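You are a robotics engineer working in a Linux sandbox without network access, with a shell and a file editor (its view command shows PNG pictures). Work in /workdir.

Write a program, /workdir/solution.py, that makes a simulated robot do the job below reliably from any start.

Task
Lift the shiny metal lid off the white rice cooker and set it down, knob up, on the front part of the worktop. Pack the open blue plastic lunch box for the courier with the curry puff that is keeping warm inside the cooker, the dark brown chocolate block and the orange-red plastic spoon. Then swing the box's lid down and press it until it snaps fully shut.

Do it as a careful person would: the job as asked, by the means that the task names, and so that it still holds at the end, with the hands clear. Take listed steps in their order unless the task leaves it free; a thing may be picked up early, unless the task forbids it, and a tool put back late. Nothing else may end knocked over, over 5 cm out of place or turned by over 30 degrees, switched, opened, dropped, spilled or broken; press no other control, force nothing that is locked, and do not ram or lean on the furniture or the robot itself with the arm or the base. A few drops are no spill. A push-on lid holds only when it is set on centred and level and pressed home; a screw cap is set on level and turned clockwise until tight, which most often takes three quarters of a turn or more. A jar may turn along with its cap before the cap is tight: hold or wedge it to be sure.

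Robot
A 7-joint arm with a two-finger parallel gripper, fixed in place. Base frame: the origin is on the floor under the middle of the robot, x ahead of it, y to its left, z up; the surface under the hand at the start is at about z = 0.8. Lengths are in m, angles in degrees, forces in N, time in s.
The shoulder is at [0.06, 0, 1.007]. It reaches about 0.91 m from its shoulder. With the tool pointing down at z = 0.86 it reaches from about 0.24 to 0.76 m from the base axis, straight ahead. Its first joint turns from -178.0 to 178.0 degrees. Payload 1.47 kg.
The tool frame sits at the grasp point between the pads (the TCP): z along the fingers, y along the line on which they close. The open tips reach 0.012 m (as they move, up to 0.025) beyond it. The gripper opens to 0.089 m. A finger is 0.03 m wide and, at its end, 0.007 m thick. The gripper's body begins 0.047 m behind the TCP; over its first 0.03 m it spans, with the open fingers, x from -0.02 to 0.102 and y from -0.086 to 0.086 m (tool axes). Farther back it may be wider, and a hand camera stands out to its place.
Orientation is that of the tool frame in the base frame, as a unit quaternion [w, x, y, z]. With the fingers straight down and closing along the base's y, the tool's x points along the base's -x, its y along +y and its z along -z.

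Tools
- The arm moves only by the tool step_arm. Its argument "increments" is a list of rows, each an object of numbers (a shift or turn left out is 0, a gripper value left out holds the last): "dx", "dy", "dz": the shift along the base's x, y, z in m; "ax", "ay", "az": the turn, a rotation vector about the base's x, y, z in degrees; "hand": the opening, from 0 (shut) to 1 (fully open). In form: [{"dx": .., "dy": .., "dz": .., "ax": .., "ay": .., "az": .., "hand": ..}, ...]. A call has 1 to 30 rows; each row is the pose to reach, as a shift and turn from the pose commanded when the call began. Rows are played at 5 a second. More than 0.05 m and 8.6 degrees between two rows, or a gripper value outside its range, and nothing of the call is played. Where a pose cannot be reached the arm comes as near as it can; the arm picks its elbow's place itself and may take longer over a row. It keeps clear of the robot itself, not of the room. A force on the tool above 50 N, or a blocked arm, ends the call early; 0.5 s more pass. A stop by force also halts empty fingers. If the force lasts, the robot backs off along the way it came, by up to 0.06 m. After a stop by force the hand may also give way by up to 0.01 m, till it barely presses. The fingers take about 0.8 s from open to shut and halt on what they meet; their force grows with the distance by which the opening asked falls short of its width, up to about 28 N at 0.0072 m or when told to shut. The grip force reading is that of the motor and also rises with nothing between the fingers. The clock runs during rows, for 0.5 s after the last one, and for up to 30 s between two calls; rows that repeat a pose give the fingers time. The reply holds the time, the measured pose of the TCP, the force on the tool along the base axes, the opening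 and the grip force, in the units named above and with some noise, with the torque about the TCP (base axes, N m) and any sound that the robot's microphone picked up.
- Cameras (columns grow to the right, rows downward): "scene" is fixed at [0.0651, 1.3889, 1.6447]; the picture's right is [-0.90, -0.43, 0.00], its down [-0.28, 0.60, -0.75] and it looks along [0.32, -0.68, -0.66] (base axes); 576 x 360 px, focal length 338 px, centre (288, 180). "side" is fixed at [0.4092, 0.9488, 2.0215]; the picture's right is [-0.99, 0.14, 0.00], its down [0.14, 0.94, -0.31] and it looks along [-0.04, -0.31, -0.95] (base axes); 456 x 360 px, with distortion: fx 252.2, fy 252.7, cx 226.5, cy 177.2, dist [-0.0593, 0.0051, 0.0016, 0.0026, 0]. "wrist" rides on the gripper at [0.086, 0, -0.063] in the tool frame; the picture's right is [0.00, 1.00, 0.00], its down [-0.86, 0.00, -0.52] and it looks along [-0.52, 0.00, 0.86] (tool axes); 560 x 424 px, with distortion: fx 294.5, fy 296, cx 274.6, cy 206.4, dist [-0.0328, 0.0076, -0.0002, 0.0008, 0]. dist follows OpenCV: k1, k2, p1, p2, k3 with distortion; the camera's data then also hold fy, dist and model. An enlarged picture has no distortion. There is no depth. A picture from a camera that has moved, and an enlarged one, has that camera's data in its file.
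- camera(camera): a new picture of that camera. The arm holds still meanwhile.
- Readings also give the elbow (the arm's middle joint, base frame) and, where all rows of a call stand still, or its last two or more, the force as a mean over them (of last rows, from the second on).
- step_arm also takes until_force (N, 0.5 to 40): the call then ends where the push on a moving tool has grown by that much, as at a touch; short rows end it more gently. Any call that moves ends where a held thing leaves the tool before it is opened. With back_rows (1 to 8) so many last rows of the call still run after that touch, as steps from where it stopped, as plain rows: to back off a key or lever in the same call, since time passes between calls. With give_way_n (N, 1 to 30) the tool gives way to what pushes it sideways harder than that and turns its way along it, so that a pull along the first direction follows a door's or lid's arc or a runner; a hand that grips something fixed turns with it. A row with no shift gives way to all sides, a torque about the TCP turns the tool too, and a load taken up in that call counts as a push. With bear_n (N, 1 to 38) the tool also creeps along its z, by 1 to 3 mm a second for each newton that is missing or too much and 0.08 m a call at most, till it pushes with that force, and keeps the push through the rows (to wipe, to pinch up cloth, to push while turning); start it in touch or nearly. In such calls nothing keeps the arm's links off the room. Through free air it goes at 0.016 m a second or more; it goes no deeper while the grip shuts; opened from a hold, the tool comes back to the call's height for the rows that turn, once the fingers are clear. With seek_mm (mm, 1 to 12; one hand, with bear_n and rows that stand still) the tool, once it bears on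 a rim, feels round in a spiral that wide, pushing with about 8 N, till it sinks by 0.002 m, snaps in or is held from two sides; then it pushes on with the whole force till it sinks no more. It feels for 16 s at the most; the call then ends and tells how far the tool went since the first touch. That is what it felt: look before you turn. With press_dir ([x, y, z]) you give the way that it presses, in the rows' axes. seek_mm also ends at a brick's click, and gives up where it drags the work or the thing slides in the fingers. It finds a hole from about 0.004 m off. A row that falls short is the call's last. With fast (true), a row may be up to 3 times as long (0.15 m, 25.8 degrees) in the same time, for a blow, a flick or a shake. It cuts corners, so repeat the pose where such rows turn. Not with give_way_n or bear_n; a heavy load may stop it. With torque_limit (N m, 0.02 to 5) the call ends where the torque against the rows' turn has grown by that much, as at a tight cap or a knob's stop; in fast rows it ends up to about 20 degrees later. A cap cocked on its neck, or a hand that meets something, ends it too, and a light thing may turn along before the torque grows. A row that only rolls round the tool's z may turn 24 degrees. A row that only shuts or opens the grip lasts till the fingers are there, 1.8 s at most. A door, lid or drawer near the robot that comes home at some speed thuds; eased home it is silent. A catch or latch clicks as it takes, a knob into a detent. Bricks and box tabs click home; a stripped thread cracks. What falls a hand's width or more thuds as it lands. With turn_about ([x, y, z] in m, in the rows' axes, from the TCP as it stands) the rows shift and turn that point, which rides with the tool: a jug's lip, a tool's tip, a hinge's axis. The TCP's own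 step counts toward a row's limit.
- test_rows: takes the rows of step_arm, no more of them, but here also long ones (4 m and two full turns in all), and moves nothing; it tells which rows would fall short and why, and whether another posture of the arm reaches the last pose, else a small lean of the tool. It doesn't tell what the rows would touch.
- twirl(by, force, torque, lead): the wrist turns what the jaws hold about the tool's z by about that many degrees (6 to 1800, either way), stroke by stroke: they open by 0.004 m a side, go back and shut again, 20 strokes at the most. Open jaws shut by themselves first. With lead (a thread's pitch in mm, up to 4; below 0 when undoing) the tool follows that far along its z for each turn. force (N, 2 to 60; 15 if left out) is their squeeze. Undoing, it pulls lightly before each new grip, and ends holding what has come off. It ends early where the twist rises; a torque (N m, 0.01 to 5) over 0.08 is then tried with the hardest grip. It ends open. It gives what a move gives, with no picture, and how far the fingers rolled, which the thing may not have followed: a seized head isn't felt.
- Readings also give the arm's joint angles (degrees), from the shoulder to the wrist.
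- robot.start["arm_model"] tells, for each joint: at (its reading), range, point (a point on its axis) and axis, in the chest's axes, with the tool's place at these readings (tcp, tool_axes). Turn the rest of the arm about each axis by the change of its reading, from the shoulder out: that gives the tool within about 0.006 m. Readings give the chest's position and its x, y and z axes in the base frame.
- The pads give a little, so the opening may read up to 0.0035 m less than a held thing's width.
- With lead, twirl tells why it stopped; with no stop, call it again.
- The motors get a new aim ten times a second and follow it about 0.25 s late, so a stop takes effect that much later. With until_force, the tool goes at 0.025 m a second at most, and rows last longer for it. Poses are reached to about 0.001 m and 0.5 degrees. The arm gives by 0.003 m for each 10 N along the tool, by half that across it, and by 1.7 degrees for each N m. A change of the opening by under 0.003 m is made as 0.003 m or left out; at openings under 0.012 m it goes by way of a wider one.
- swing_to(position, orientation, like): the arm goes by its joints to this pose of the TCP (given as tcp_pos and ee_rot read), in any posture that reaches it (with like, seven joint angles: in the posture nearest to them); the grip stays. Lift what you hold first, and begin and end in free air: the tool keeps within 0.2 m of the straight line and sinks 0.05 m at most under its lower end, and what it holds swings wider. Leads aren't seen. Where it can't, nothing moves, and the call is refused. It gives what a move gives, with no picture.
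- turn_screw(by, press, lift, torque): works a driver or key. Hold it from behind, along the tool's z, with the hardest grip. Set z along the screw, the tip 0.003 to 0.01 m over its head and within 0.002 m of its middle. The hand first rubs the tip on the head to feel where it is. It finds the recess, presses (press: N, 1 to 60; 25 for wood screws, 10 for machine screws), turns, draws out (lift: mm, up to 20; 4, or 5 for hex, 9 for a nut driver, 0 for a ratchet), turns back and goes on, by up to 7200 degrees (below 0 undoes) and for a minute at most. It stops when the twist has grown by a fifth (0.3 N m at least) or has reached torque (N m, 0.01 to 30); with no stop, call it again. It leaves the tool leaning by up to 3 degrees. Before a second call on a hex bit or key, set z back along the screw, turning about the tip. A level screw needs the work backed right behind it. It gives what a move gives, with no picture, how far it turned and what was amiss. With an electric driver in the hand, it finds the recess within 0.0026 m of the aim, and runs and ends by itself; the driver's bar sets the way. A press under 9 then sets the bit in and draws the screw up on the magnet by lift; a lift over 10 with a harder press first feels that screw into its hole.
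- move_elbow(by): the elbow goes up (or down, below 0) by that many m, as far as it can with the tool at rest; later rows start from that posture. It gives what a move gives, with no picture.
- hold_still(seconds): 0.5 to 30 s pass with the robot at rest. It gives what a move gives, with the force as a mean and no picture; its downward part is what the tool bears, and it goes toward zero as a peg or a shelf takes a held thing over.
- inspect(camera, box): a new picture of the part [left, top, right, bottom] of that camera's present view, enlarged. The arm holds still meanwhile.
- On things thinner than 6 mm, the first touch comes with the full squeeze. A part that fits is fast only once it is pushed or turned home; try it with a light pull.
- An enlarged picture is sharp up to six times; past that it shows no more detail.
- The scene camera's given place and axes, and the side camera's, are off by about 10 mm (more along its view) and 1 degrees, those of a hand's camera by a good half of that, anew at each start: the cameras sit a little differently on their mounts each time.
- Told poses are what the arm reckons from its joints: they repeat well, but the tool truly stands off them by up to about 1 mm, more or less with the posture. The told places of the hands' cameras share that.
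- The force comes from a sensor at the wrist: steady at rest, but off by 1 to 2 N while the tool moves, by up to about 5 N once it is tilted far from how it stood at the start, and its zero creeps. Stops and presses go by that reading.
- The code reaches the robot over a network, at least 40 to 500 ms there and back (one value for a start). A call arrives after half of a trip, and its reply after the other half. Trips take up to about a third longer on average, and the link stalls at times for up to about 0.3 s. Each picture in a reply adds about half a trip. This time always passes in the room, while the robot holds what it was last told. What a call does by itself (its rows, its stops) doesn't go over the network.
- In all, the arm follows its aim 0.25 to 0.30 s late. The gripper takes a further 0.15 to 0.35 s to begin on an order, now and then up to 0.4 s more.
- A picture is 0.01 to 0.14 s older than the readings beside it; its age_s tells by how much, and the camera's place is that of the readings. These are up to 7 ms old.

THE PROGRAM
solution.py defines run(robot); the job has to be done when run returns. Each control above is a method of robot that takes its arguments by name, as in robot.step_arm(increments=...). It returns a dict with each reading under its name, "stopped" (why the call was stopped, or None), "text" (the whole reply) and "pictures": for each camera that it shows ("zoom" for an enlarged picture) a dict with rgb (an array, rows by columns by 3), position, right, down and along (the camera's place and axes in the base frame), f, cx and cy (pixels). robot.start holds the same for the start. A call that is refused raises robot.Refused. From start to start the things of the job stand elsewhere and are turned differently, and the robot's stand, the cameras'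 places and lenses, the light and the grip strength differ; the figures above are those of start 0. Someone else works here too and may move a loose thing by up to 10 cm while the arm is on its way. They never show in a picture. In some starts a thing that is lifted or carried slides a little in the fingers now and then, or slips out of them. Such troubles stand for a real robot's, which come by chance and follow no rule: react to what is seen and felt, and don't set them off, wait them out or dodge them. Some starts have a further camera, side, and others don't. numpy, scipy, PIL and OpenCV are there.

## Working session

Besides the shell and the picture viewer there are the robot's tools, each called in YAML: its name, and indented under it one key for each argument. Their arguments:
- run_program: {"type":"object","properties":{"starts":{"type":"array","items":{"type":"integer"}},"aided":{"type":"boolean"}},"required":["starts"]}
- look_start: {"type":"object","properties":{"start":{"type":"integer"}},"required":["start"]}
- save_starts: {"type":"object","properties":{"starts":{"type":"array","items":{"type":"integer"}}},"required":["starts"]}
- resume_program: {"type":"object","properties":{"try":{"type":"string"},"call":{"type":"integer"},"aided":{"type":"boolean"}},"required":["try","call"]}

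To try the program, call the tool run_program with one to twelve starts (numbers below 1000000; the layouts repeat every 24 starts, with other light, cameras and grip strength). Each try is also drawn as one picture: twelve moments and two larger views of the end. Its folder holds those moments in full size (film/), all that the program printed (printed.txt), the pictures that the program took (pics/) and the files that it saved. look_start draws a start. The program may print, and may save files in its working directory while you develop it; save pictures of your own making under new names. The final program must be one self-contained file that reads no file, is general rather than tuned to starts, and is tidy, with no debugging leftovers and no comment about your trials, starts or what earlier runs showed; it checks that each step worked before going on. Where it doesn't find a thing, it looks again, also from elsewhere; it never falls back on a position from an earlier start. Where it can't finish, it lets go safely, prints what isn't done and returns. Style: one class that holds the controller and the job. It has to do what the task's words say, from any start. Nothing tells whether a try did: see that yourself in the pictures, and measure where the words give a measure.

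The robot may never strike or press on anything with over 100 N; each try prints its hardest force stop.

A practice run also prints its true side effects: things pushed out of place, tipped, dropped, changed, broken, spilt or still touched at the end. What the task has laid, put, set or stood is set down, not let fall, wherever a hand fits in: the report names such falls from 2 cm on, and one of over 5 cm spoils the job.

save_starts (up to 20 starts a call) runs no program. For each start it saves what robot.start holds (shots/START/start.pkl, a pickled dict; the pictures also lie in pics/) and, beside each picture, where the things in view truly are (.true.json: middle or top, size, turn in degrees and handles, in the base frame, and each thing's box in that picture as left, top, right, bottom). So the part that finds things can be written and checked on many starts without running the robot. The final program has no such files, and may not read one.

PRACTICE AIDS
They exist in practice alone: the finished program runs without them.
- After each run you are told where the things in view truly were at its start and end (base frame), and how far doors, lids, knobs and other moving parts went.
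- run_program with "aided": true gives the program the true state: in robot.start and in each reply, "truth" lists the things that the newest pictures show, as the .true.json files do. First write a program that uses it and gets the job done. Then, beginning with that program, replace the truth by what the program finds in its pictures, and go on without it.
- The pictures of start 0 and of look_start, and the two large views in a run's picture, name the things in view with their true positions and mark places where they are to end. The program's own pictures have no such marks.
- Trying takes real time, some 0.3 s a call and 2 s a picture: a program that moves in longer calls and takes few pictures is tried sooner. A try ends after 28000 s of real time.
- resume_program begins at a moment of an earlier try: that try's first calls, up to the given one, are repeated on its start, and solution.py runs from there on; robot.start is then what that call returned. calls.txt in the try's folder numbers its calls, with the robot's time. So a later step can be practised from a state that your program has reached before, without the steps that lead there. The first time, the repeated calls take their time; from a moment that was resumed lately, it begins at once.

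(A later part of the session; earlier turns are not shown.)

```bash
cd /workdir && ls && cat build.sh && wc -l src/*
```

```text
__pycache__
base.py
build.sh
colours.pkl
data.py
dropper.py
dropper_lid.py
ed.py
exp.py
exp1.py
exp_head.py
exp_spoon.py
fake.py
final_2a3783d0.py
final_57ffd47b.py
final_95d18a33.py
g.py
inbox.py
items.pkl
label.py
lay.py
leaner.py
lg.sh
log.txt
mkstate.py
mont.py
mounts.pkl
off.py
offpics.py
old_sol.py
pics
pk.py
px.pkl
rep.sh
resumer.py
runs
sh.py
shots
showmap.py
solution.py
src
src_57ffd47b
src_95d18a33
src_lean
src_v1
src_v2
src_v3
start0
t1.py
t2.py
t3.py
t4.py
t_171.py
t_175.py
t_306.py
t_askew.py
t_askew2.py
t_box.py
t_box2.py
t_box3.py
t_bright.py
t_bundle.py
t_cal.py
t_cast.py
t_cast2.py
t_col.py
t_fin.py
t_fshape.py
t_items.py
t_items2.py
t_kin.py
t_lean.py
t_lean2.py
t_lean3.py
t_lid.py
t_lid2.py
t_light.py
t_mask.py
t_one.py
t_open.py
t_open2.py
t_open3.py
t_pinch.py
t_proj.py
t_px.py
t_rect.py
t_ring.py
t_room.py
t_rot.py
t_route.py
t_rt168.py
t_sc.py
t_skew.py
t_spot.py
t_sq.py
t_stat.py
t_tint.py
t_tip.py
t_wedge.py
tab.py
two.py
v
vlib.py
#!/bin/bash
# usage: build.sh truth|dev|final
cd /workdir/src
case $1 in
truth) cat a_geo.py c_arm.py e_job.py x_truth.py > ../solution.py;;
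dev) cat a_geo.py b_vision.py c_arm.py d_look.py e_job.py y_dev.py > ../solution.py;;
final) cat a_geo.py b_vision.py c_arm.py d_look.py e_job.py z_run.py > ../solution.py;;
esac
python3 -m py_compile ../solution.py
  418 src/a_geo.py
  333 src/b_vision.py
  393 src/c_arm.py
  260 src/d_look.py
  282 src/e_job.py
  101 src/x_truth.py
   67 src/y_dev.py
    4 src/z_run.py
 1858 total
```

```bash
cd /workdir && cat src/e_job.py
```

```text
    # ----------------------------------------------------------- the job

    def is_packed(self, name):
        """Whether an item lies wholly inside the box and low enough for the lid."""
        if name not in self.things:
            return False
        points = into(self.things["box"], np.vstack(solids(name, self.things[name])))
        return prism_distance(points, BOX_HALF - 0.002, 0, BOX_RIM + 0.015).max() < 0

    def is_holding(self, name, width):
        """Whether the fingers press on something of about this width."""
        least = 1 if name == "curry puff" else 5
        slack = 0.005 if name == "spoon" else 0.01
        return self.reply["grasp_force"] > least and abs(self.reply["grip_width"] - width) < slack

    def line_up(self, name):
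        """Bring the open fingers close over a thing, looking at it on the way. Gives the grasp."""
        for _ in range(5):
            plan = self.plan_knob_grasp() if name == "lid" else self.plan_grasp(name)
            if plan.cost > UNSAFE:
                self.find(name)
                continue
            thing = self.things[name]
            pos, rot = plan.pose
            self.travel(pos - rot[:, 2] * HOVER, rot)
            self.grip(plan.width + GRASPS[name].spare)
            if name == "lid" and thing.tilt:
                return pos, rot, plan.width
            for close in (False, True):
                seen = self.spot(name)
                if not seen or has_moved(thing, self.things[name], 0.012, 12 * DEG):
                    break
                pos, rot = carried(plan.pose, thing, self.things[name])
                if close:
                    return pos, rot, plan.width
                if not self.follow([(pos - rot[:, 2] * 0.056, rot)], 0.005, until_force=6):
                    raise RuntimeError(f"the hand met something over the {name}")
            self.withdraw()
            if not seen:
                self.find(name)
        raise RuntimeError(f"could not line up on the {name}")

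    def pick(self, name):
        """Take a thing and lift it off its footing."""
        pos, rot, width = self.line_up(name)
        self.failed_grasps[name].append(azimuth(rot[:, 0]))
        propped = self.things[name].at[2] > BOX_FLOOR + 0.004
        end = pos - UP * (0 if name != "spoon" else 0.01 if propped else 0.004)
        self.follow([(pos - rot[:, 2] * 0.04, rot), (end, rot)], 0.005, until_force=3.5)
        if self.pos[2] - pos[2] > (0.012 if name == "lid" else 0.004):
            raise RuntimeError(f"the hand met something over the {name}")
        if name == "curry puff":
            self.squeeze(width)
        elif name == "chocolate":
            self.grip(width - 0.006)
        elif name == "lid":
            self.grip(0, give_way_n=4)
        else:
            self.grip(0)
        if not self.is_holding(name, width):
            raise RuntimeError(f"missed the {name}")
        self.failed_grasps[name].clear()
        thing = self.things.pop(name)
        self.load = as_load(name, thing, (self.pos, self.rot), width)
        if name == "lid":
            self.shift(UP * 0.03 + flat(own_axes(thing)[:, 2]) * 0.04, 0.01)
            if self.pos[2] > POT_RIM + LID_HEIGHT:
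                self.shift(-self.inward * 0.05, 0.02)
        else:
            self.shift(-rot[:, 2] * 0.012, 0.006)
        self.check_load()

    def pinch_lid(self):
        """Take the overturned lid by its raised rim and lift it."""
        plan = self.plan_pinch()
        if plan.cost > UNSAFE:
            raise RuntimeError("cannot get at the lid's rim")
        pos, rot = plan.pose
        self.travel(pos - rot[:, 2] * HOVER, rot)
        self.grip(PINCH.opening)
        self.follow([(pos, rot)], 0.005, until_force=3.5)
        if norm(self.pos - pos) > 0.01:
            raise RuntimeError("the hand met something over the lid")
        self.grip(0, give_way_n=4)
        self.load = plan.load
        del self.things["lid"]
        self.shift(UP * 0.1, 0.01)
        self.check_load()

    def check_load(self):
        """Make sure that the load is still there, and tighten a grip on the puff that has gone slack."""
        if self.load.name == "curry puff" and 0.7 < self.reply["grasp_force"] < 2.9:
            self.grip(self.opening - SMALLEST_GRIP_STEP)
        if not self.is_holding(self.load.name, self.load.width):
            raise RuntimeError(f"lost the {self.load.name}")

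    def set_down(self, pose, place):
        """Lower what is held until it stands, then let go and back away."""
        pos, rot = pose
        self.go((pos + UP * CARRY_HEIGHT, rot), pace=0.02)
        for _ in range(2):
            touched = self.touch(pos - UP * 0.02, rot, 2.5)
            self.check_load()
            if self.pos[2] - pos[2] < 0.005:
                break
        if self.pos[2] - pos[2] > 0.024 or not touched:
            self.go((pos + UP * CARRY_HEIGHT, rot), pace=0.02)
            raise RuntimeError(f"found no footing for the {self.load.name}")
        load, self.load = self.load, None
        self.things[load.name] = place
        self.grip(self.reply["grip_width"] + RELEASE_SPARE * (2 if load.name == "lid" else 1))
        clear = self.pos - self.rot[:, 2] * (0.06 if load.width == PINCH.width else 0.02)
        self.go((clear, self.rot), (clear + UP * 0.08, self.rot), pace=0.02)

    def withdraw(self):
        """Back the hand out of where it is, along its fingers."""
        inside = "cooker" in self.things and norm(flat(self.pos - self.things["cooker"].at)) < COOKER_RADIUS
        height = POT_RIM + 0.03 if inside else TABLE + (0.085 if self.load else 0.13)
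        if self.pos[2] < height:
            self.follow([(self.pos + self.rot[:, 2] * (height - self.pos[2]) / self.rot[2, 2], self.rot)], 0.02)

    def move_lid(self):
        """Lift the lid off the cooker and stand it on the front part of the worktop."""
        if not self.load:
            if "lid" not in self.things or self.things["lid"].tilt:
                self.find("lid")
            if self.things["lid"].tilt > np.pi / 2:
                self.pinch_lid()
            else:
                self.pick("lid")
        plan = self.plan_lid_spot(self.load)
        self.travel(plan.pose[0] + UP * CARRY_HEIGHT, plan.pose[1])
        if self.load.width == PINCH.width:
            self.set_down(plan.pose, plan.place)
            self.find("lid")
            return self.move_lid()
        # Should the lid not come to stand here, the next spot has to be another.
        self.room = np.minimum(self.room, norm(GRID - plan.place.at) + 0.05)
        self.set_down(plan.pose, plan.place)
        self.find("lid")
        astray = self.things["lid"].at - plan.place.at
        if norm(astray) > 0.04 or astray[2] > 0.01:
            raise RuntimeError("the lid does not lie where it was put")

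    def pack(self, name):
        """Put one item on the floor of the box. After a mishap, look whether the box is as it was."""
        in_doubt = self.has_knocked or self.load is not None
        if not self.load:
            if name not in self.things:
                self.find(name)
            if self.is_packed(name) and (len(self.failed_grasps[name]) > 3 or self.plan_grasp(name).cost > TIGHT):
                return
            self.pick(name)
        confirmed = in_doubt and self.confirm_box()
        for _ in range(4):
            if self.things["box"].tilt < FLAP_OPEN:
                raise RuntimeError("the box's lid has come down")
            plan = self.plan_packing(name)
            self.withdraw()
            self.check_load()
            self.travel(plan.pose[0] + UP * CARRY_HEIGHT, plan.pose[1])
            if confirmed or self.box_is_in_place():
                return self.set_down(plan.pose, plan.place)
            confirmed = self.confirm_box()
        raise RuntimeError("could not line up on the box")

    def confirm_box(self):
        """Find the box anew and move what is packed along with it. True if it stands where it stood."""
        before, packed = self.things["box"], list(filter(self.is_packed, SIZES))
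        self.find("box")
        box = self.things["box"]
        for name in packed:
            item = self.things[name]
            self.things[name] = posed(out_of(box, into(before, item.at)), item.yaw + box.yaw - before.yaw)
        return box.tilt == before.tilt and not has_moved(before, box, 0.01, 6 * DEG)

    def missing_items(self):
        """Look into the box and name the items that are not in it."""
        self.find("box")
        for name in SIZES:
            if not self.spot(name, self.things["box"].view) and name in self.things:
                self.last_places[name] = self.things.pop(name).at
        return [name for name in SIZES if not self.is_packed(name)]

    def swing_flap(self):
        """Push the box's lid over until it lies on the box."""
        plan = self.plan_swing()
        self.grip(0)
        self.travel(plan.way[0] + UP * 0.07, plan.rot)
        if not self.box_is_in_place():
            if not self.confirm_box():
                raise RuntimeError("the box has moved")
            self.grip(0)
            self.travel(plan.way[0] + UP * 0.07, plan.rot)
        if self.touch(plan.way[0], plan.rot, 3):
            self.shift(UP * 0.06)
            self.find("box")
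            raise RuntimeError("the hand met something behind the box")
        self.follow([(pos, plan.rot) for pos in plan.way[1:]], 0.02, until_force=12)
        self.shift(UP * 0.05)
        self.things["box"].tilt = FLAP_AJAR
        self.find("box")
        if self.things["box"].tilt > FLAP_AJAR:
            raise RuntimeError("the box's lid is still up")

    def snap_flap(self):
        """Press the lid at its catch, harder each time, until it stays down."""
        pos, rot = self.plan_press()
        self.grip(0)
        self.travel(pos + UP * 0.04, rot)
        self.touch(pos + UP * 0.016, rot, 2)
        for force in (18, 28, 38):
            self.touch(pos - UP * 0.02, rot, force, 0.002)
            clicked = "click" in self.reply["text"]
            self.shift(UP * 0.018, 0.006)
            self.touch(pos - UP * 0.006, rot, 2)
            standing = self.pos[2] - pos[2]
            self.shift(UP * 0.008, 0.006)
            if standing < (0.004 if clicked else 0.002):
                self.shift(UP * 0.08)
                return
        raise RuntimeError("the box's lid does not snap shut")

    def close_box(self):
        if self.things["box"].tilt > FLAP_AJAR:
            self.swing_flap()
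        self.snap_flap()

    def persist(self, step, *arguments):
        """Run a step; after a mishap, free the hand and try again."""
        for tries_left in reversed(range(8)):
            try:
                return step(*arguments)
            except Exception as mishap:
                print(f"{step.__name__}: {mishap}")
                if not tries_left:
                    raise
                self.recover()

    def recover(self):
        """Note where a lost load should be looked for, free the fingers and back away."""
        self.note(self.robot.hold_still(seconds=1))
        if self.load and not self.is_holding(self.load.name, self.load.width):
            over_pot = norm(flat(self.pos - self.things["cooker"].at)) < POT_RADIUS
            floor = TABLE if not over_pot else LID_SEAT if self.load.name == "lid" else POT_FLOOR
            self.last_places[self.load.name], self.load = flat(self.pos) + UP * floor, None
        if not self.load and self.reply["grasp_force"] > 1.5 and self.reply["grip_width"] > 0.004:
            self.grip(self.reply["grip_width"] + RELEASE_SPARE)
        self.withdraw()

    def let_go(self):
        """Stand what is still held on whatever is under it and lift the hand clear."""
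        if self.load:
            self.touch(self.pos + self.rot[:, 2] * (TABLE - self.pos[2]) / self.rot[2, 2], self.rot, 3)
            self.load = None
            self.grip(self.reply["grip_width"] + RELEASE_SPARE)
        self.withdraw()
        self.follow([(self.pos + UP * np.clip(TRAVEL_HEIGHT - self.pos[2], 0, 0.15), self.rot)])

    def run(self):
        """Do the job, and shut the box only once all three items are seen in it."""
        to_do = ["set the cooker's lid down"] + [f"pack the {name}" for name in SIZES] + ["shut the box"]
        try:
            self.persist(self.survey)
            self.persist(self.move_lid)
            to_do.pop(0)
            missing = list(SIZES)
            for _ in range(3):
                for name in missing:
                    self.persist(self.pack, name)
                    to_do.remove(f"pack the {name}")
                missing = self.persist(self.missing_items)
                to_do = [f"pack the {name}" for name in missing] + to_do[-1:]
                if not missing:
                    self.persist(self.close_box)
                    to_do = []
                    break
        except Exception as mishap:
            print(f"Giving up: {mishap}")
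        self.let_go()
        print("Not done: " + ", ".join(to_do) if to_do else "The lunch box is packed and shut.")
```

```bash
cd /workdir && cat src/a_geo.py
```

```text
"""Take the lid off the rice cooker, pack the lunch box and snap it shut.

The hand's camera is calibrated on the fingers and the box. Things are found by fitting their
silhouettes to patches of their colour, grasps and routes are chosen by their clearance, and
each step is checked by sight or touch and repeated if it has not worked.
"""
from collections import defaultdict
from functools import cache
from itertools import cycle
from types import SimpleNamespace

import cv2
import numpy as np
from scipy import ndimage
from scipy.optimize import differential_evolution, least_squares
from scipy.signal import fftconvolve
from scipy.spatial.transform import Rotation

# Sizes are in metres, angles in radians unless they go through DEG.
DEG = np.pi / 180
UP = np.array([0.0, 0.0, 1.0])
TABLE = 0.8
FULL_OPENING, SMALLEST_GRIP_STEP = 0.089, 0.0031
TRAVEL_HEIGHT, SURVEY_HEIGHT, REACH = TABLE + 0.25, TABLE + 0.52, 0.91

POT_RADIUS, POT_FLOOR, POT_RIM = 0.09, TABLE + 0.042, TABLE + 0.16
COOKER_RADIUS, LEVER_REACH, LEVER_TOP = 0.125, 0.145, TABLE + 0.09
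LID_RADIUS, LID_RIM, LID_DOME, LID_HEIGHT, LID_SEAT = 0.101, 0.008, 0.027, 0.056, TABLE + 0.154
KNOB_RADIUS, LID_BASE_RADIUS, LID_OVERTURNED = 0.0185, 0.087, 151 * DEG

BOX_HALF, BOX_INNER = np.array([0.105, 0.069]), np.array([0.091, 0.055])
BOX_FLOOR, BOX_RIM = TABLE + 0.004, TABLE + 0.043
HINGE = np.array([0.0, 0.071, TABLE + 0.044])
FLAP_DEPTH, FLAP_OPEN, FLAP_AJAR = 0.031, 105 * DEG, 3 * DEG
THUMB_BAR_HALF = np.array([0.035, 0.012])

SIZES = {"curry puff": np.array([0.076, 0.042, 0.022]),
         "chocolate": np.array([0.045, 0.032, 0.02]),
         "spoon": np.array([0.13, 0.039, 0.007])}
HANDLE_WIDTH, BOWL_LENGTH = 0.01, 0.06

# How each thing is gripped: spare opening, height of the fingertips and of the grip over its foot,
# the hand's most skew and roll, its least and most pitch, and its least, best and most shift along it.
# The spoon's thin handle is pinched with the corners of the pads, which reach down to the worktop.
GRASPS = {
    "lid": SimpleNamespace(spare=0.034, gap=0.028, height=0.048),
    "curry puff": SimpleNamespace(spare=0.016, gap=0.002, height=0.009, skew=4 * DEG, roll=16 * DEG,
                                  pitch=(0, 30 * DEG), along=(-0.012, 0.0, 0.012)),
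    "chocolate": SimpleNamespace(spare=0.022, gap=0.003, height=0.009, skew=8 * DEG, roll=12 * DEG,
                                 pitch=(0, 30 * DEG), along=(-0.006, 0.0, 0.006)),
    "spoon": SimpleNamespace(spare=0.018, gap=0.0, height=0.002, skew=10 * DEG, roll=3.5 * DEG,
                             pitch=(15 * DEG, 28 * DEG), along=(-0.048, -0.016, -0.013))}
HOVER, CARRY_HEIGHT, RELEASE_SPARE = 0.11, 0.057, 0.01

# An overturned lid is pinched at its rim: the width there, the opening, the depth, and the tilt at which it is let go.
PINCH = SimpleNamespace(width=0.018, opening=0.07, depth=0.034, tilt=35 * DEG)
KNOB_TURNS = np.array([0, -20, 20, -45, 45]) * DEG

# The costs above which a pose is too tight to be worth trying, and too tight to be safe.
TIGHT, UNSAFE = 70, 130

# Where the items go in the box's frame; the lane along the hinge is kept for the spoon.
SLOTS = {"curry puff": [(0.038, -0.018), (-0.038, -0.018)],
         "chocolate": [(0.05, -0.02), (-0.05, -0.02)],
         "spoon": [(0.0, 0.028)]}
SPOON_LANE = 0.006

# The lid's middle is aimed this far behind the worktop's front edge.
LID_DEPTH = 0.18

# The lid and the search for a thing stay within this distance past the cooker, toward the crowded end.
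MOST_ASIDE = 0.17

# The logarithm of the brightness from which a colour channel may be clipped.
CLIPPED = np.log(250)

CELL = 0.005
GRID = np.stack(np.meshgrid(np.arange(-0.2, 1.0, CELL), np.arange(-0.9, 1.0, CELL), TABLE,
                            indexing="ij"), axis=-1)[:, :, 0]


# ---------------------------------------------------------------- geometry

def norm(v):
    return np.linalg.norm(v, axis=-1)


def unit(v):
    return v / np.maximum(norm(v), 1e-9)[..., None]


def dot(a, b):
    return np.sum(a * b, axis=-1)


def vec(x, y, z):
    return np.stack(np.broadcast_arrays(x, y, z), axis=-1).astype(float)


def heading(angle):
    return vec(np.cos(angle), np.sin(angle), 0)


def azimuth(v):
    return np.arctan2(v[..., 1], v[..., 0])


def flat(v):
    return v * [1, 1, 0]


def wrap(angle):
    return (angle + np.pi) % (2 * np.pi) - np.pi


def turn(rotation_vector):
    v = np.asarray(rotation_vector, float)
    return Rotation.from_rotvec(v.reshape(-1, 3)).as_matrix().reshape(v.shape + (3,))


def spin(angle):
    return turn(vec(0, 0, angle))


def apply(rotation, v):
    return np.einsum("...ij,...j->...i", rotation, v)


def attitude(yaw, pitch=0.0, roll=0.0):
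    """Tool axes, fingers down, camera toward yaw. Pitch lifts the camera, roll one finger."""
    return (spin(yaw) @ turn(vec(roll, 0, 0)) @ turn(vec(0, -np.asarray(pitch), 0))
            @ np.diag([1.0, -1.0, -1.0]))


def lean_and_yaw(rotation):
    """Split tool axes into a lean from upright (a rotation vector) and a yaw."""
    axis = np.cross(-UP, rotation[:, 2])
    lean = unit(axis) * np.arctan2(norm(axis), -rotation[2, 2])
    return lean, azimuth(turn(-lean) @ rotation[:, 0])


def corner_angle(a, b, opposite):
    """The angle between two sides of a triangle."""
    return np.arccos(np.clip((a ** 2 + b ** 2 - opposite ** 2) / (2 * a * b), -1, 1))


def excess(value, limit):
    return np.maximum(value - limit, 0)


def prism_distance(points, half, bottom, top, radius=0.0):
    """Signed distance to an upright prism on a rounded rectangle around the origin."""
    q = np.abs(points[..., :2]) - half + radius
    side = norm(np.maximum(q, 0)) + np.minimum(q.max(axis=-1), 0) - radius
    height = np.maximum(bottom - points[..., 2], points[..., 2] - top)
    return (np.hypot(np.maximum(side, 0), np.maximum(height, 0))
            + np.minimum(np.maximum(side, height), 0))


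def cylinder_distance(points, radius, bottom, top):
    return prism_distance(points, radius, bottom, top, radius)


def posed(at, yaw=0.0, tilt=0.0, roll=0.0):
    """A thing's place (the middle of its underside) and turn. The box's tilt is that of its lid."""
    return SimpleNamespace(at=at, yaw=yaw, tilt=tilt, roll=roll)


def own_axes(thing):
    """A thing's axes, but for its roll, which closing fingers undo."""
    return spin(thing.yaw) @ turn(vec(0, -thing.tilt, 0))


def into(thing, points):
    """Base-frame points in the frame of a thing that has a place and a yaw."""
    return (points - flat(thing.at)) @ spin(thing.yaw)


def out_of(thing, points):
    return np.asarray(points) @ spin(thing.yaw).T + flat(thing.at)


def flap_axes(angle):
    """Axes of the box's lid in the box's frame; they are the box's own when it is shut."""
    return turn(vec(-angle, 0, 0))


def ring(radius, z, count=48):
    return heading(np.arange(count) * 2 * np.pi / count) * radius + UP * z


def rounded_rectangle(half, radius, z):
    angles = (np.arange(4)[:, None] + np.linspace(0, 1, 6)).ravel() * np.pi / 2
    signs = np.repeat([[1, 1], [-1, 1], [-1, -1], [1, -1]], 6, axis=0)
    centres = signs * (np.asarray(half) - radius)
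    return vec(centres[:, 0], centres[:, 1], z) + heading(angles) * radius


def block(*ranges):
    return np.stack(np.meshgrid(*ranges), axis=-1).reshape(-1, 3)


def padded(points, margin):
    """The corners of a cube around each point."""
    return (points[:, None] + block(*[(-margin, margin)] * 3)).reshape(-1, 3)


@cache
def shape(name):
    """The convex parts of a thing in its own frame; the box's lid is given shut, from its hinge."""
    if name == "box":
        tray, flap = (np.vstack([rounded_rectangle(BOX_HALF - inset, 0.022, z) for inset, z in levels])
                      for levels in ([(0.013, TABLE), (0.001, BOX_RIM)], [(0.002, 0), (0.002, 0.012), (0.0065, 0.028)]))
        return [tray, flap - flat(HINGE)]
    length, width, height = SIZES[name]
    if name == "spoon":
        bowl = ring(1, 0.005, 20) * [BOWL_LENGTH / 2, width / 2, 1] + [(length - BOWL_LENGTH) / 2, 0, 0]
        return [bowl, block((-length / 2, 0.01), (-HANDLE_WIDTH / 2, HANDLE_WIDTH / 2), (0, 0.003))]
    if name == "chocolate":
        foot = rounded_rectangle((length / 2, width / 2), 0.003, 0)
    else:
        arc = heading(np.linspace(0, np.pi, 13)) * [length / 2, width - 0.004, 0] - [0, width / 2 - 0.004, 0]
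        foot = np.vstack([arc, block((-0.035, 0.035), -width / 2, 0)])
    return [np.vstack([foot + UP * 0.002, foot + UP * (height - 0.002)])]


def solids(name, thing):
    """The convex parts of a thing in the base frame."""
    if name == "box":
        tray, flap = shape(name)
        return [out_of(thing, tray), out_of(thing, flap @ flap_axes(thing.tilt).T + HINGE)]
    axes = own_axes(thing) @ turn([thing.roll, 0, 0])
    return [part @ axes.T + thing.at for part in shape(name)]


def finger_parts(opening):
    """Generous convex parts that hold the fingers and their links, in tool axes."""
    y, tip = opening / 2, tip_reach(opening)
    pad = np.vstack([block((-0.017, 0.017), (y - 0.001, y + 0.009), tip + 0.001),
                     block((-0.017, 0.017), (y - 0.001, y + 0.017), tip - 0.042)])
    link = np.vstack([block((-0.016, 0.016), (y, y + 0.024), tip - 0.038),
                      block((-0.018, 0.018), (0.0, 0.045 + y / 2), -0.07)])
    return [part * [1, side, 1] for part in (pad, link) for side in (1, -1)]


def tip_reach(opening):
    """How far the fingertips stand beyond the TCP at this opening."""
    return np.sqrt(0.055 ** 2 - (opening / 2 - 0.009) ** 2) - 0.03


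def hand_points(opening):
    """Points on the edges of the fingers, knuckles, body and camera, in tool axes."""
    y, tip = opening / 2, tip_reach(opening)
    swing = np.arcsin((y - 0.009) / 0.055) + 27 * DEG
    knuckle = (0.007, 0.035 + 0.056 * np.sin(swing), 0.056 * np.cos(swing) - 0.091)
    both_sides = [
        [(0.016, y, tip - 0.04), (0.016, y, tip), (0.0, y, tip)],
        [(0.016, y + 0.007, tip - 0.04), (0.016, y + 0.007, tip)],
        [(0.009, y + 0.0135, tip - 0.009), (0.009, y + 0.0135, tip - 0.038),
         (0.009, y + 0.02, tip - 0.046), knuckle],
        [(0.029, 0.0, -0.047), (0.029, 0.03, -0.047), (0.038, 0.01, -0.15), (0.04, 0.02, -0.26)],
        [(0.018, 0.052, -0.047), (0.018, 0.047, -0.15), (0.02, 0.04, -0.26)]]
    one_side = [
        [(0.036, 0.005, -0.122), (0.0745, 0.013, -0.077), (0.0975, 0.013, -0.065),
         (0.1095, 0.013, -0.085), (0.0875, 0.013, -0.098)],
        [(-0.034, 0.018, -0.083), (-0.056, 0.018, -0.083), (-0.056, 0.018, -0.12)]]
    points = []
    for line in both_sides + one_side:
        mirrors = [(sx, sy, 1) for sx in ((1, -1) if line in both_sides else (1,)) for sy in (1, -1)]
        for a, b in zip(np.array(line), np.array(line[1:])):
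            run = np.linspace(a, b, int(norm(b - a) / (0.016 if b[2] > -0.2 else 0.04)) + 2)
            points += [run * mirror for mirror in mirrors]
    return np.unique(np.round(np.vstack(points), 4), axis=0)


def outline(opening, load):
    """Points on the hand and on what it holds, in tool axes."""
    return np.vstack([hand_points(opening)] + ([load.points] if load else []))


def lowest_tip(rotation, opening):
    """How far the lowest fingertip corner lies below the TCP."""
    down = -rotation[..., 2, :]
    return (0.016 * np.abs(down[..., 0]) + (opening / 2 + 0.007) * np.abs(down[..., 1])
            + tip_reach(opening) * down[..., 2])


def footprint(name):
    """Points around the foot of a thing, in its own frame."""
    if name == "lid":
        return ring(LID_RADIUS, 0, 40)
    half = SIZES[name][:2] / 2
    if name == "spoon":
        bowl = ring(1, 0, 12) * [BOWL_LENGTH / 2, half[1], 0] + [half[0] - BOWL_LENGTH / 2, 0, 0]
        handle = [(x, y * HANDLE_WIDTH / 2, 0) for x in np.linspace(-half[0], 0, 5) for y in (-1, 1)]
        return np.vstack([bowl, handle])
    corners = rounded_rectangle(half, 0.006 if name == "chocolate" else 0.015, 0)[::2]
    return np.vstack([corners, ring(1, 0, 4) * np.r_[half, 0]])


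def dome_height(radius):
    """How high the lid's dome stands over its foot, this far from its middle."""
    return LID_DOME - (LID_DOME - LID_RIM) * np.minimum(radius / LID_RADIUS, 1) ** 2


def tipped_lid(place, yaw, tilt):
    """The lid's pose over a place when it touches the worktop at this tilt."""
    circles = (LID_BASE_RADIUS, 0), (LID_RADIUS, LID_RIM), (KNOB_RADIUS, LID_HEIGHT)
    rise = np.max([radius * np.sin(tilt) - height * np.cos(tilt) for radius, height in circles], axis=0)
    return posed(flat(place) + vec(0, 0, TABLE + rise), yaw, tilt)


def resting_on(lid, name, thing):
    """An item's pose, raised and tilted so that it rests on the lid and the worktop around it."""
    points = footprint(name)
    radius = norm(flat(out_of(thing, points) - lid.at))
    ground = TABLE + dome_height(radius) * (radius < LID_RADIUS)
    slope = np.polyfit(points[:, 0], ground, 1)[0]
    return posed(flat(thing.at) + UP * np.max(ground - slope * points[:, 0]), thing.yaw, slope)


def grip_lines(name, thing):
    """The yaws of the hand at which an item can be gripped, each with its width there."""
    length, width = SIZES[name][0], HANDLE_WIDTH if name == "spoon" else SIZES[name][1]
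    lines = [(thing.yaw, width), (thing.yaw + np.pi, width)]
    if name == "chocolate":
        lines += [(thing.yaw + np.pi / 2, length), (thing.yaw - np.pi / 2, length)]
    return lines


def grip_pose(name, thing, rot, width, along=0.0):
    """The tool pose with these axes whose fingers stand on either side of a thing."""
    style = GRASPS[name]
    middle = heading(thing.yaw) * np.asarray(along)[..., None] + UP * style.height
    rise = style.gap + lowest_tip(rot, width) - style.height
    lean = own_axes(thing) @ spin(-thing.yaw)
    return thing.at + apply(lean, middle + rot[..., 2] * (rise / rot[..., 2, 2])[..., None]), lean @ rot


def pinch_pose(lid, side, around=0.0, steeper=0.0, swing=0.0):
    """The tool pose that pinches the lid's rim this far around from its top, with the camera to one side."""
    axes = own_axes(lid)
    rot = axes @ attitude(around + side * np.pi / 2, swing, side * (np.pi / 2 + steeper))
    middle = apply(axes, heading(around) * (LID_RADIUS - PINCH.depth / 2) + UP * LID_RIM)
    return lid.at + middle + rot[..., 2] * (PINCH.depth / 2 - tip_reach(PINCH.width)), rot


def pinched_lid(side, swing):
    """How a pinched lid sits in the hand, for standing it on its edge so that it sinks knob up onto a spot."""
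    lid = tipped_lid(vec(LID_RADIUS * (1 - np.cos(PINCH.tilt)), 0, 0), np.pi, PINCH.tilt)
    pos, rot = pinch_pose(lid, side, swing=swing)
    rim = placed(ring(LID_RADIUS, LID_RIM, 40), lid.at, own_axes(lid))
    return SimpleNamespace(name="lid", width=PINCH.width, rot=rot, foot=(UP * TABLE - pos) @ rot,
                           points=(rim - pos) @ rot)


def as_load(name, thing, pose, width):
    """How a thing sits in the hand: the tool's axes in its frame, its foot and outline in the tool's."""
    pos, rot = pose
    axes = own_axes(thing).T @ rot
    if name == "lid":
        axes = spin(-azimuth(axes[:, 0])) @ axes
    foot = (thing.at - pos) @ rot
    return SimpleNamespace(name=name, width=width, rot=axes, foot=foot, points=foot + footprint(name) @ axes)


def carried(pose, before, after):
    """A tool pose that has moved along with a thing."""
    rot = spin(after.yaw - before.yaw)
    return after.at + rot @ (pose[0] - before.at), rot @ pose[1]


def has_moved(before, after, distance, angle):
    return norm(after.at - before.at) > distance or abs(wrap(after.yaw - before.yaw)) > angle


def placed(points, pos, rot):
    """Points given in tool axes, for each of several tool poses."""
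    return pos[..., None, :] + points @ np.swapaxes(rot, -1, -2)


def on_map(values, points):
    """What a map over GRID holds at these points."""
    cells = np.rint((points[..., :2] - GRID[0, 0, :2]) / CELL).astype(int)
    cells = np.clip(cells, 0, np.array(values.shape) - 1)
    return values[cells[..., 0], cells[..., 1]]


def signed_distance(inside):
    """For each cell of a map, how far it lies inside the marked area; negative outside."""
    return (ndimage.distance_transform_edt(inside) - ndimage.distance_transform_edt(~inside)) * CELL


def shortfall(margin, distance):
    """A cost for coming closer than the margin: about one for the first millimetre."""
    missing = excess(margin, distance) * 1000
    return missing + missing ** 2 / 5


def search(cost, bounds, rounds=30):
    """Minimise a cost that takes one array of candidates per bounded variable."""
    found = differential_evolution(lambda x: cost(*x), bounds, maxiter=rounds, popsize=12, tol=0,
                                   seed=0, polish=False, vectorized=True, updating="deferred")
    return found.x, found.fun


def cheapest_profile(cost, heights, first, last):
    """The level at which to pass each station, given a cost for each station and level, and its total."""
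    totals, choices = np.where(np.arange(len(heights)) == first, 0, np.inf), []
    for column in cost:
        climb = np.r_[0, np.cumsum((column[1:] + column[:-1]) / 2 * np.diff(heights) / 0.026)]
        options = totals[:, None] + np.abs(climb - climb[:, None]) + column
        choices.append(options.argmin(axis=0))
        totals = options.min(axis=0)
    levels = [last]
    for choice in choices[::-1]:
        levels.insert(0, choice[levels[0]])
    return np.maximum(levels[:-1], levels[1:]), totals[last]
```

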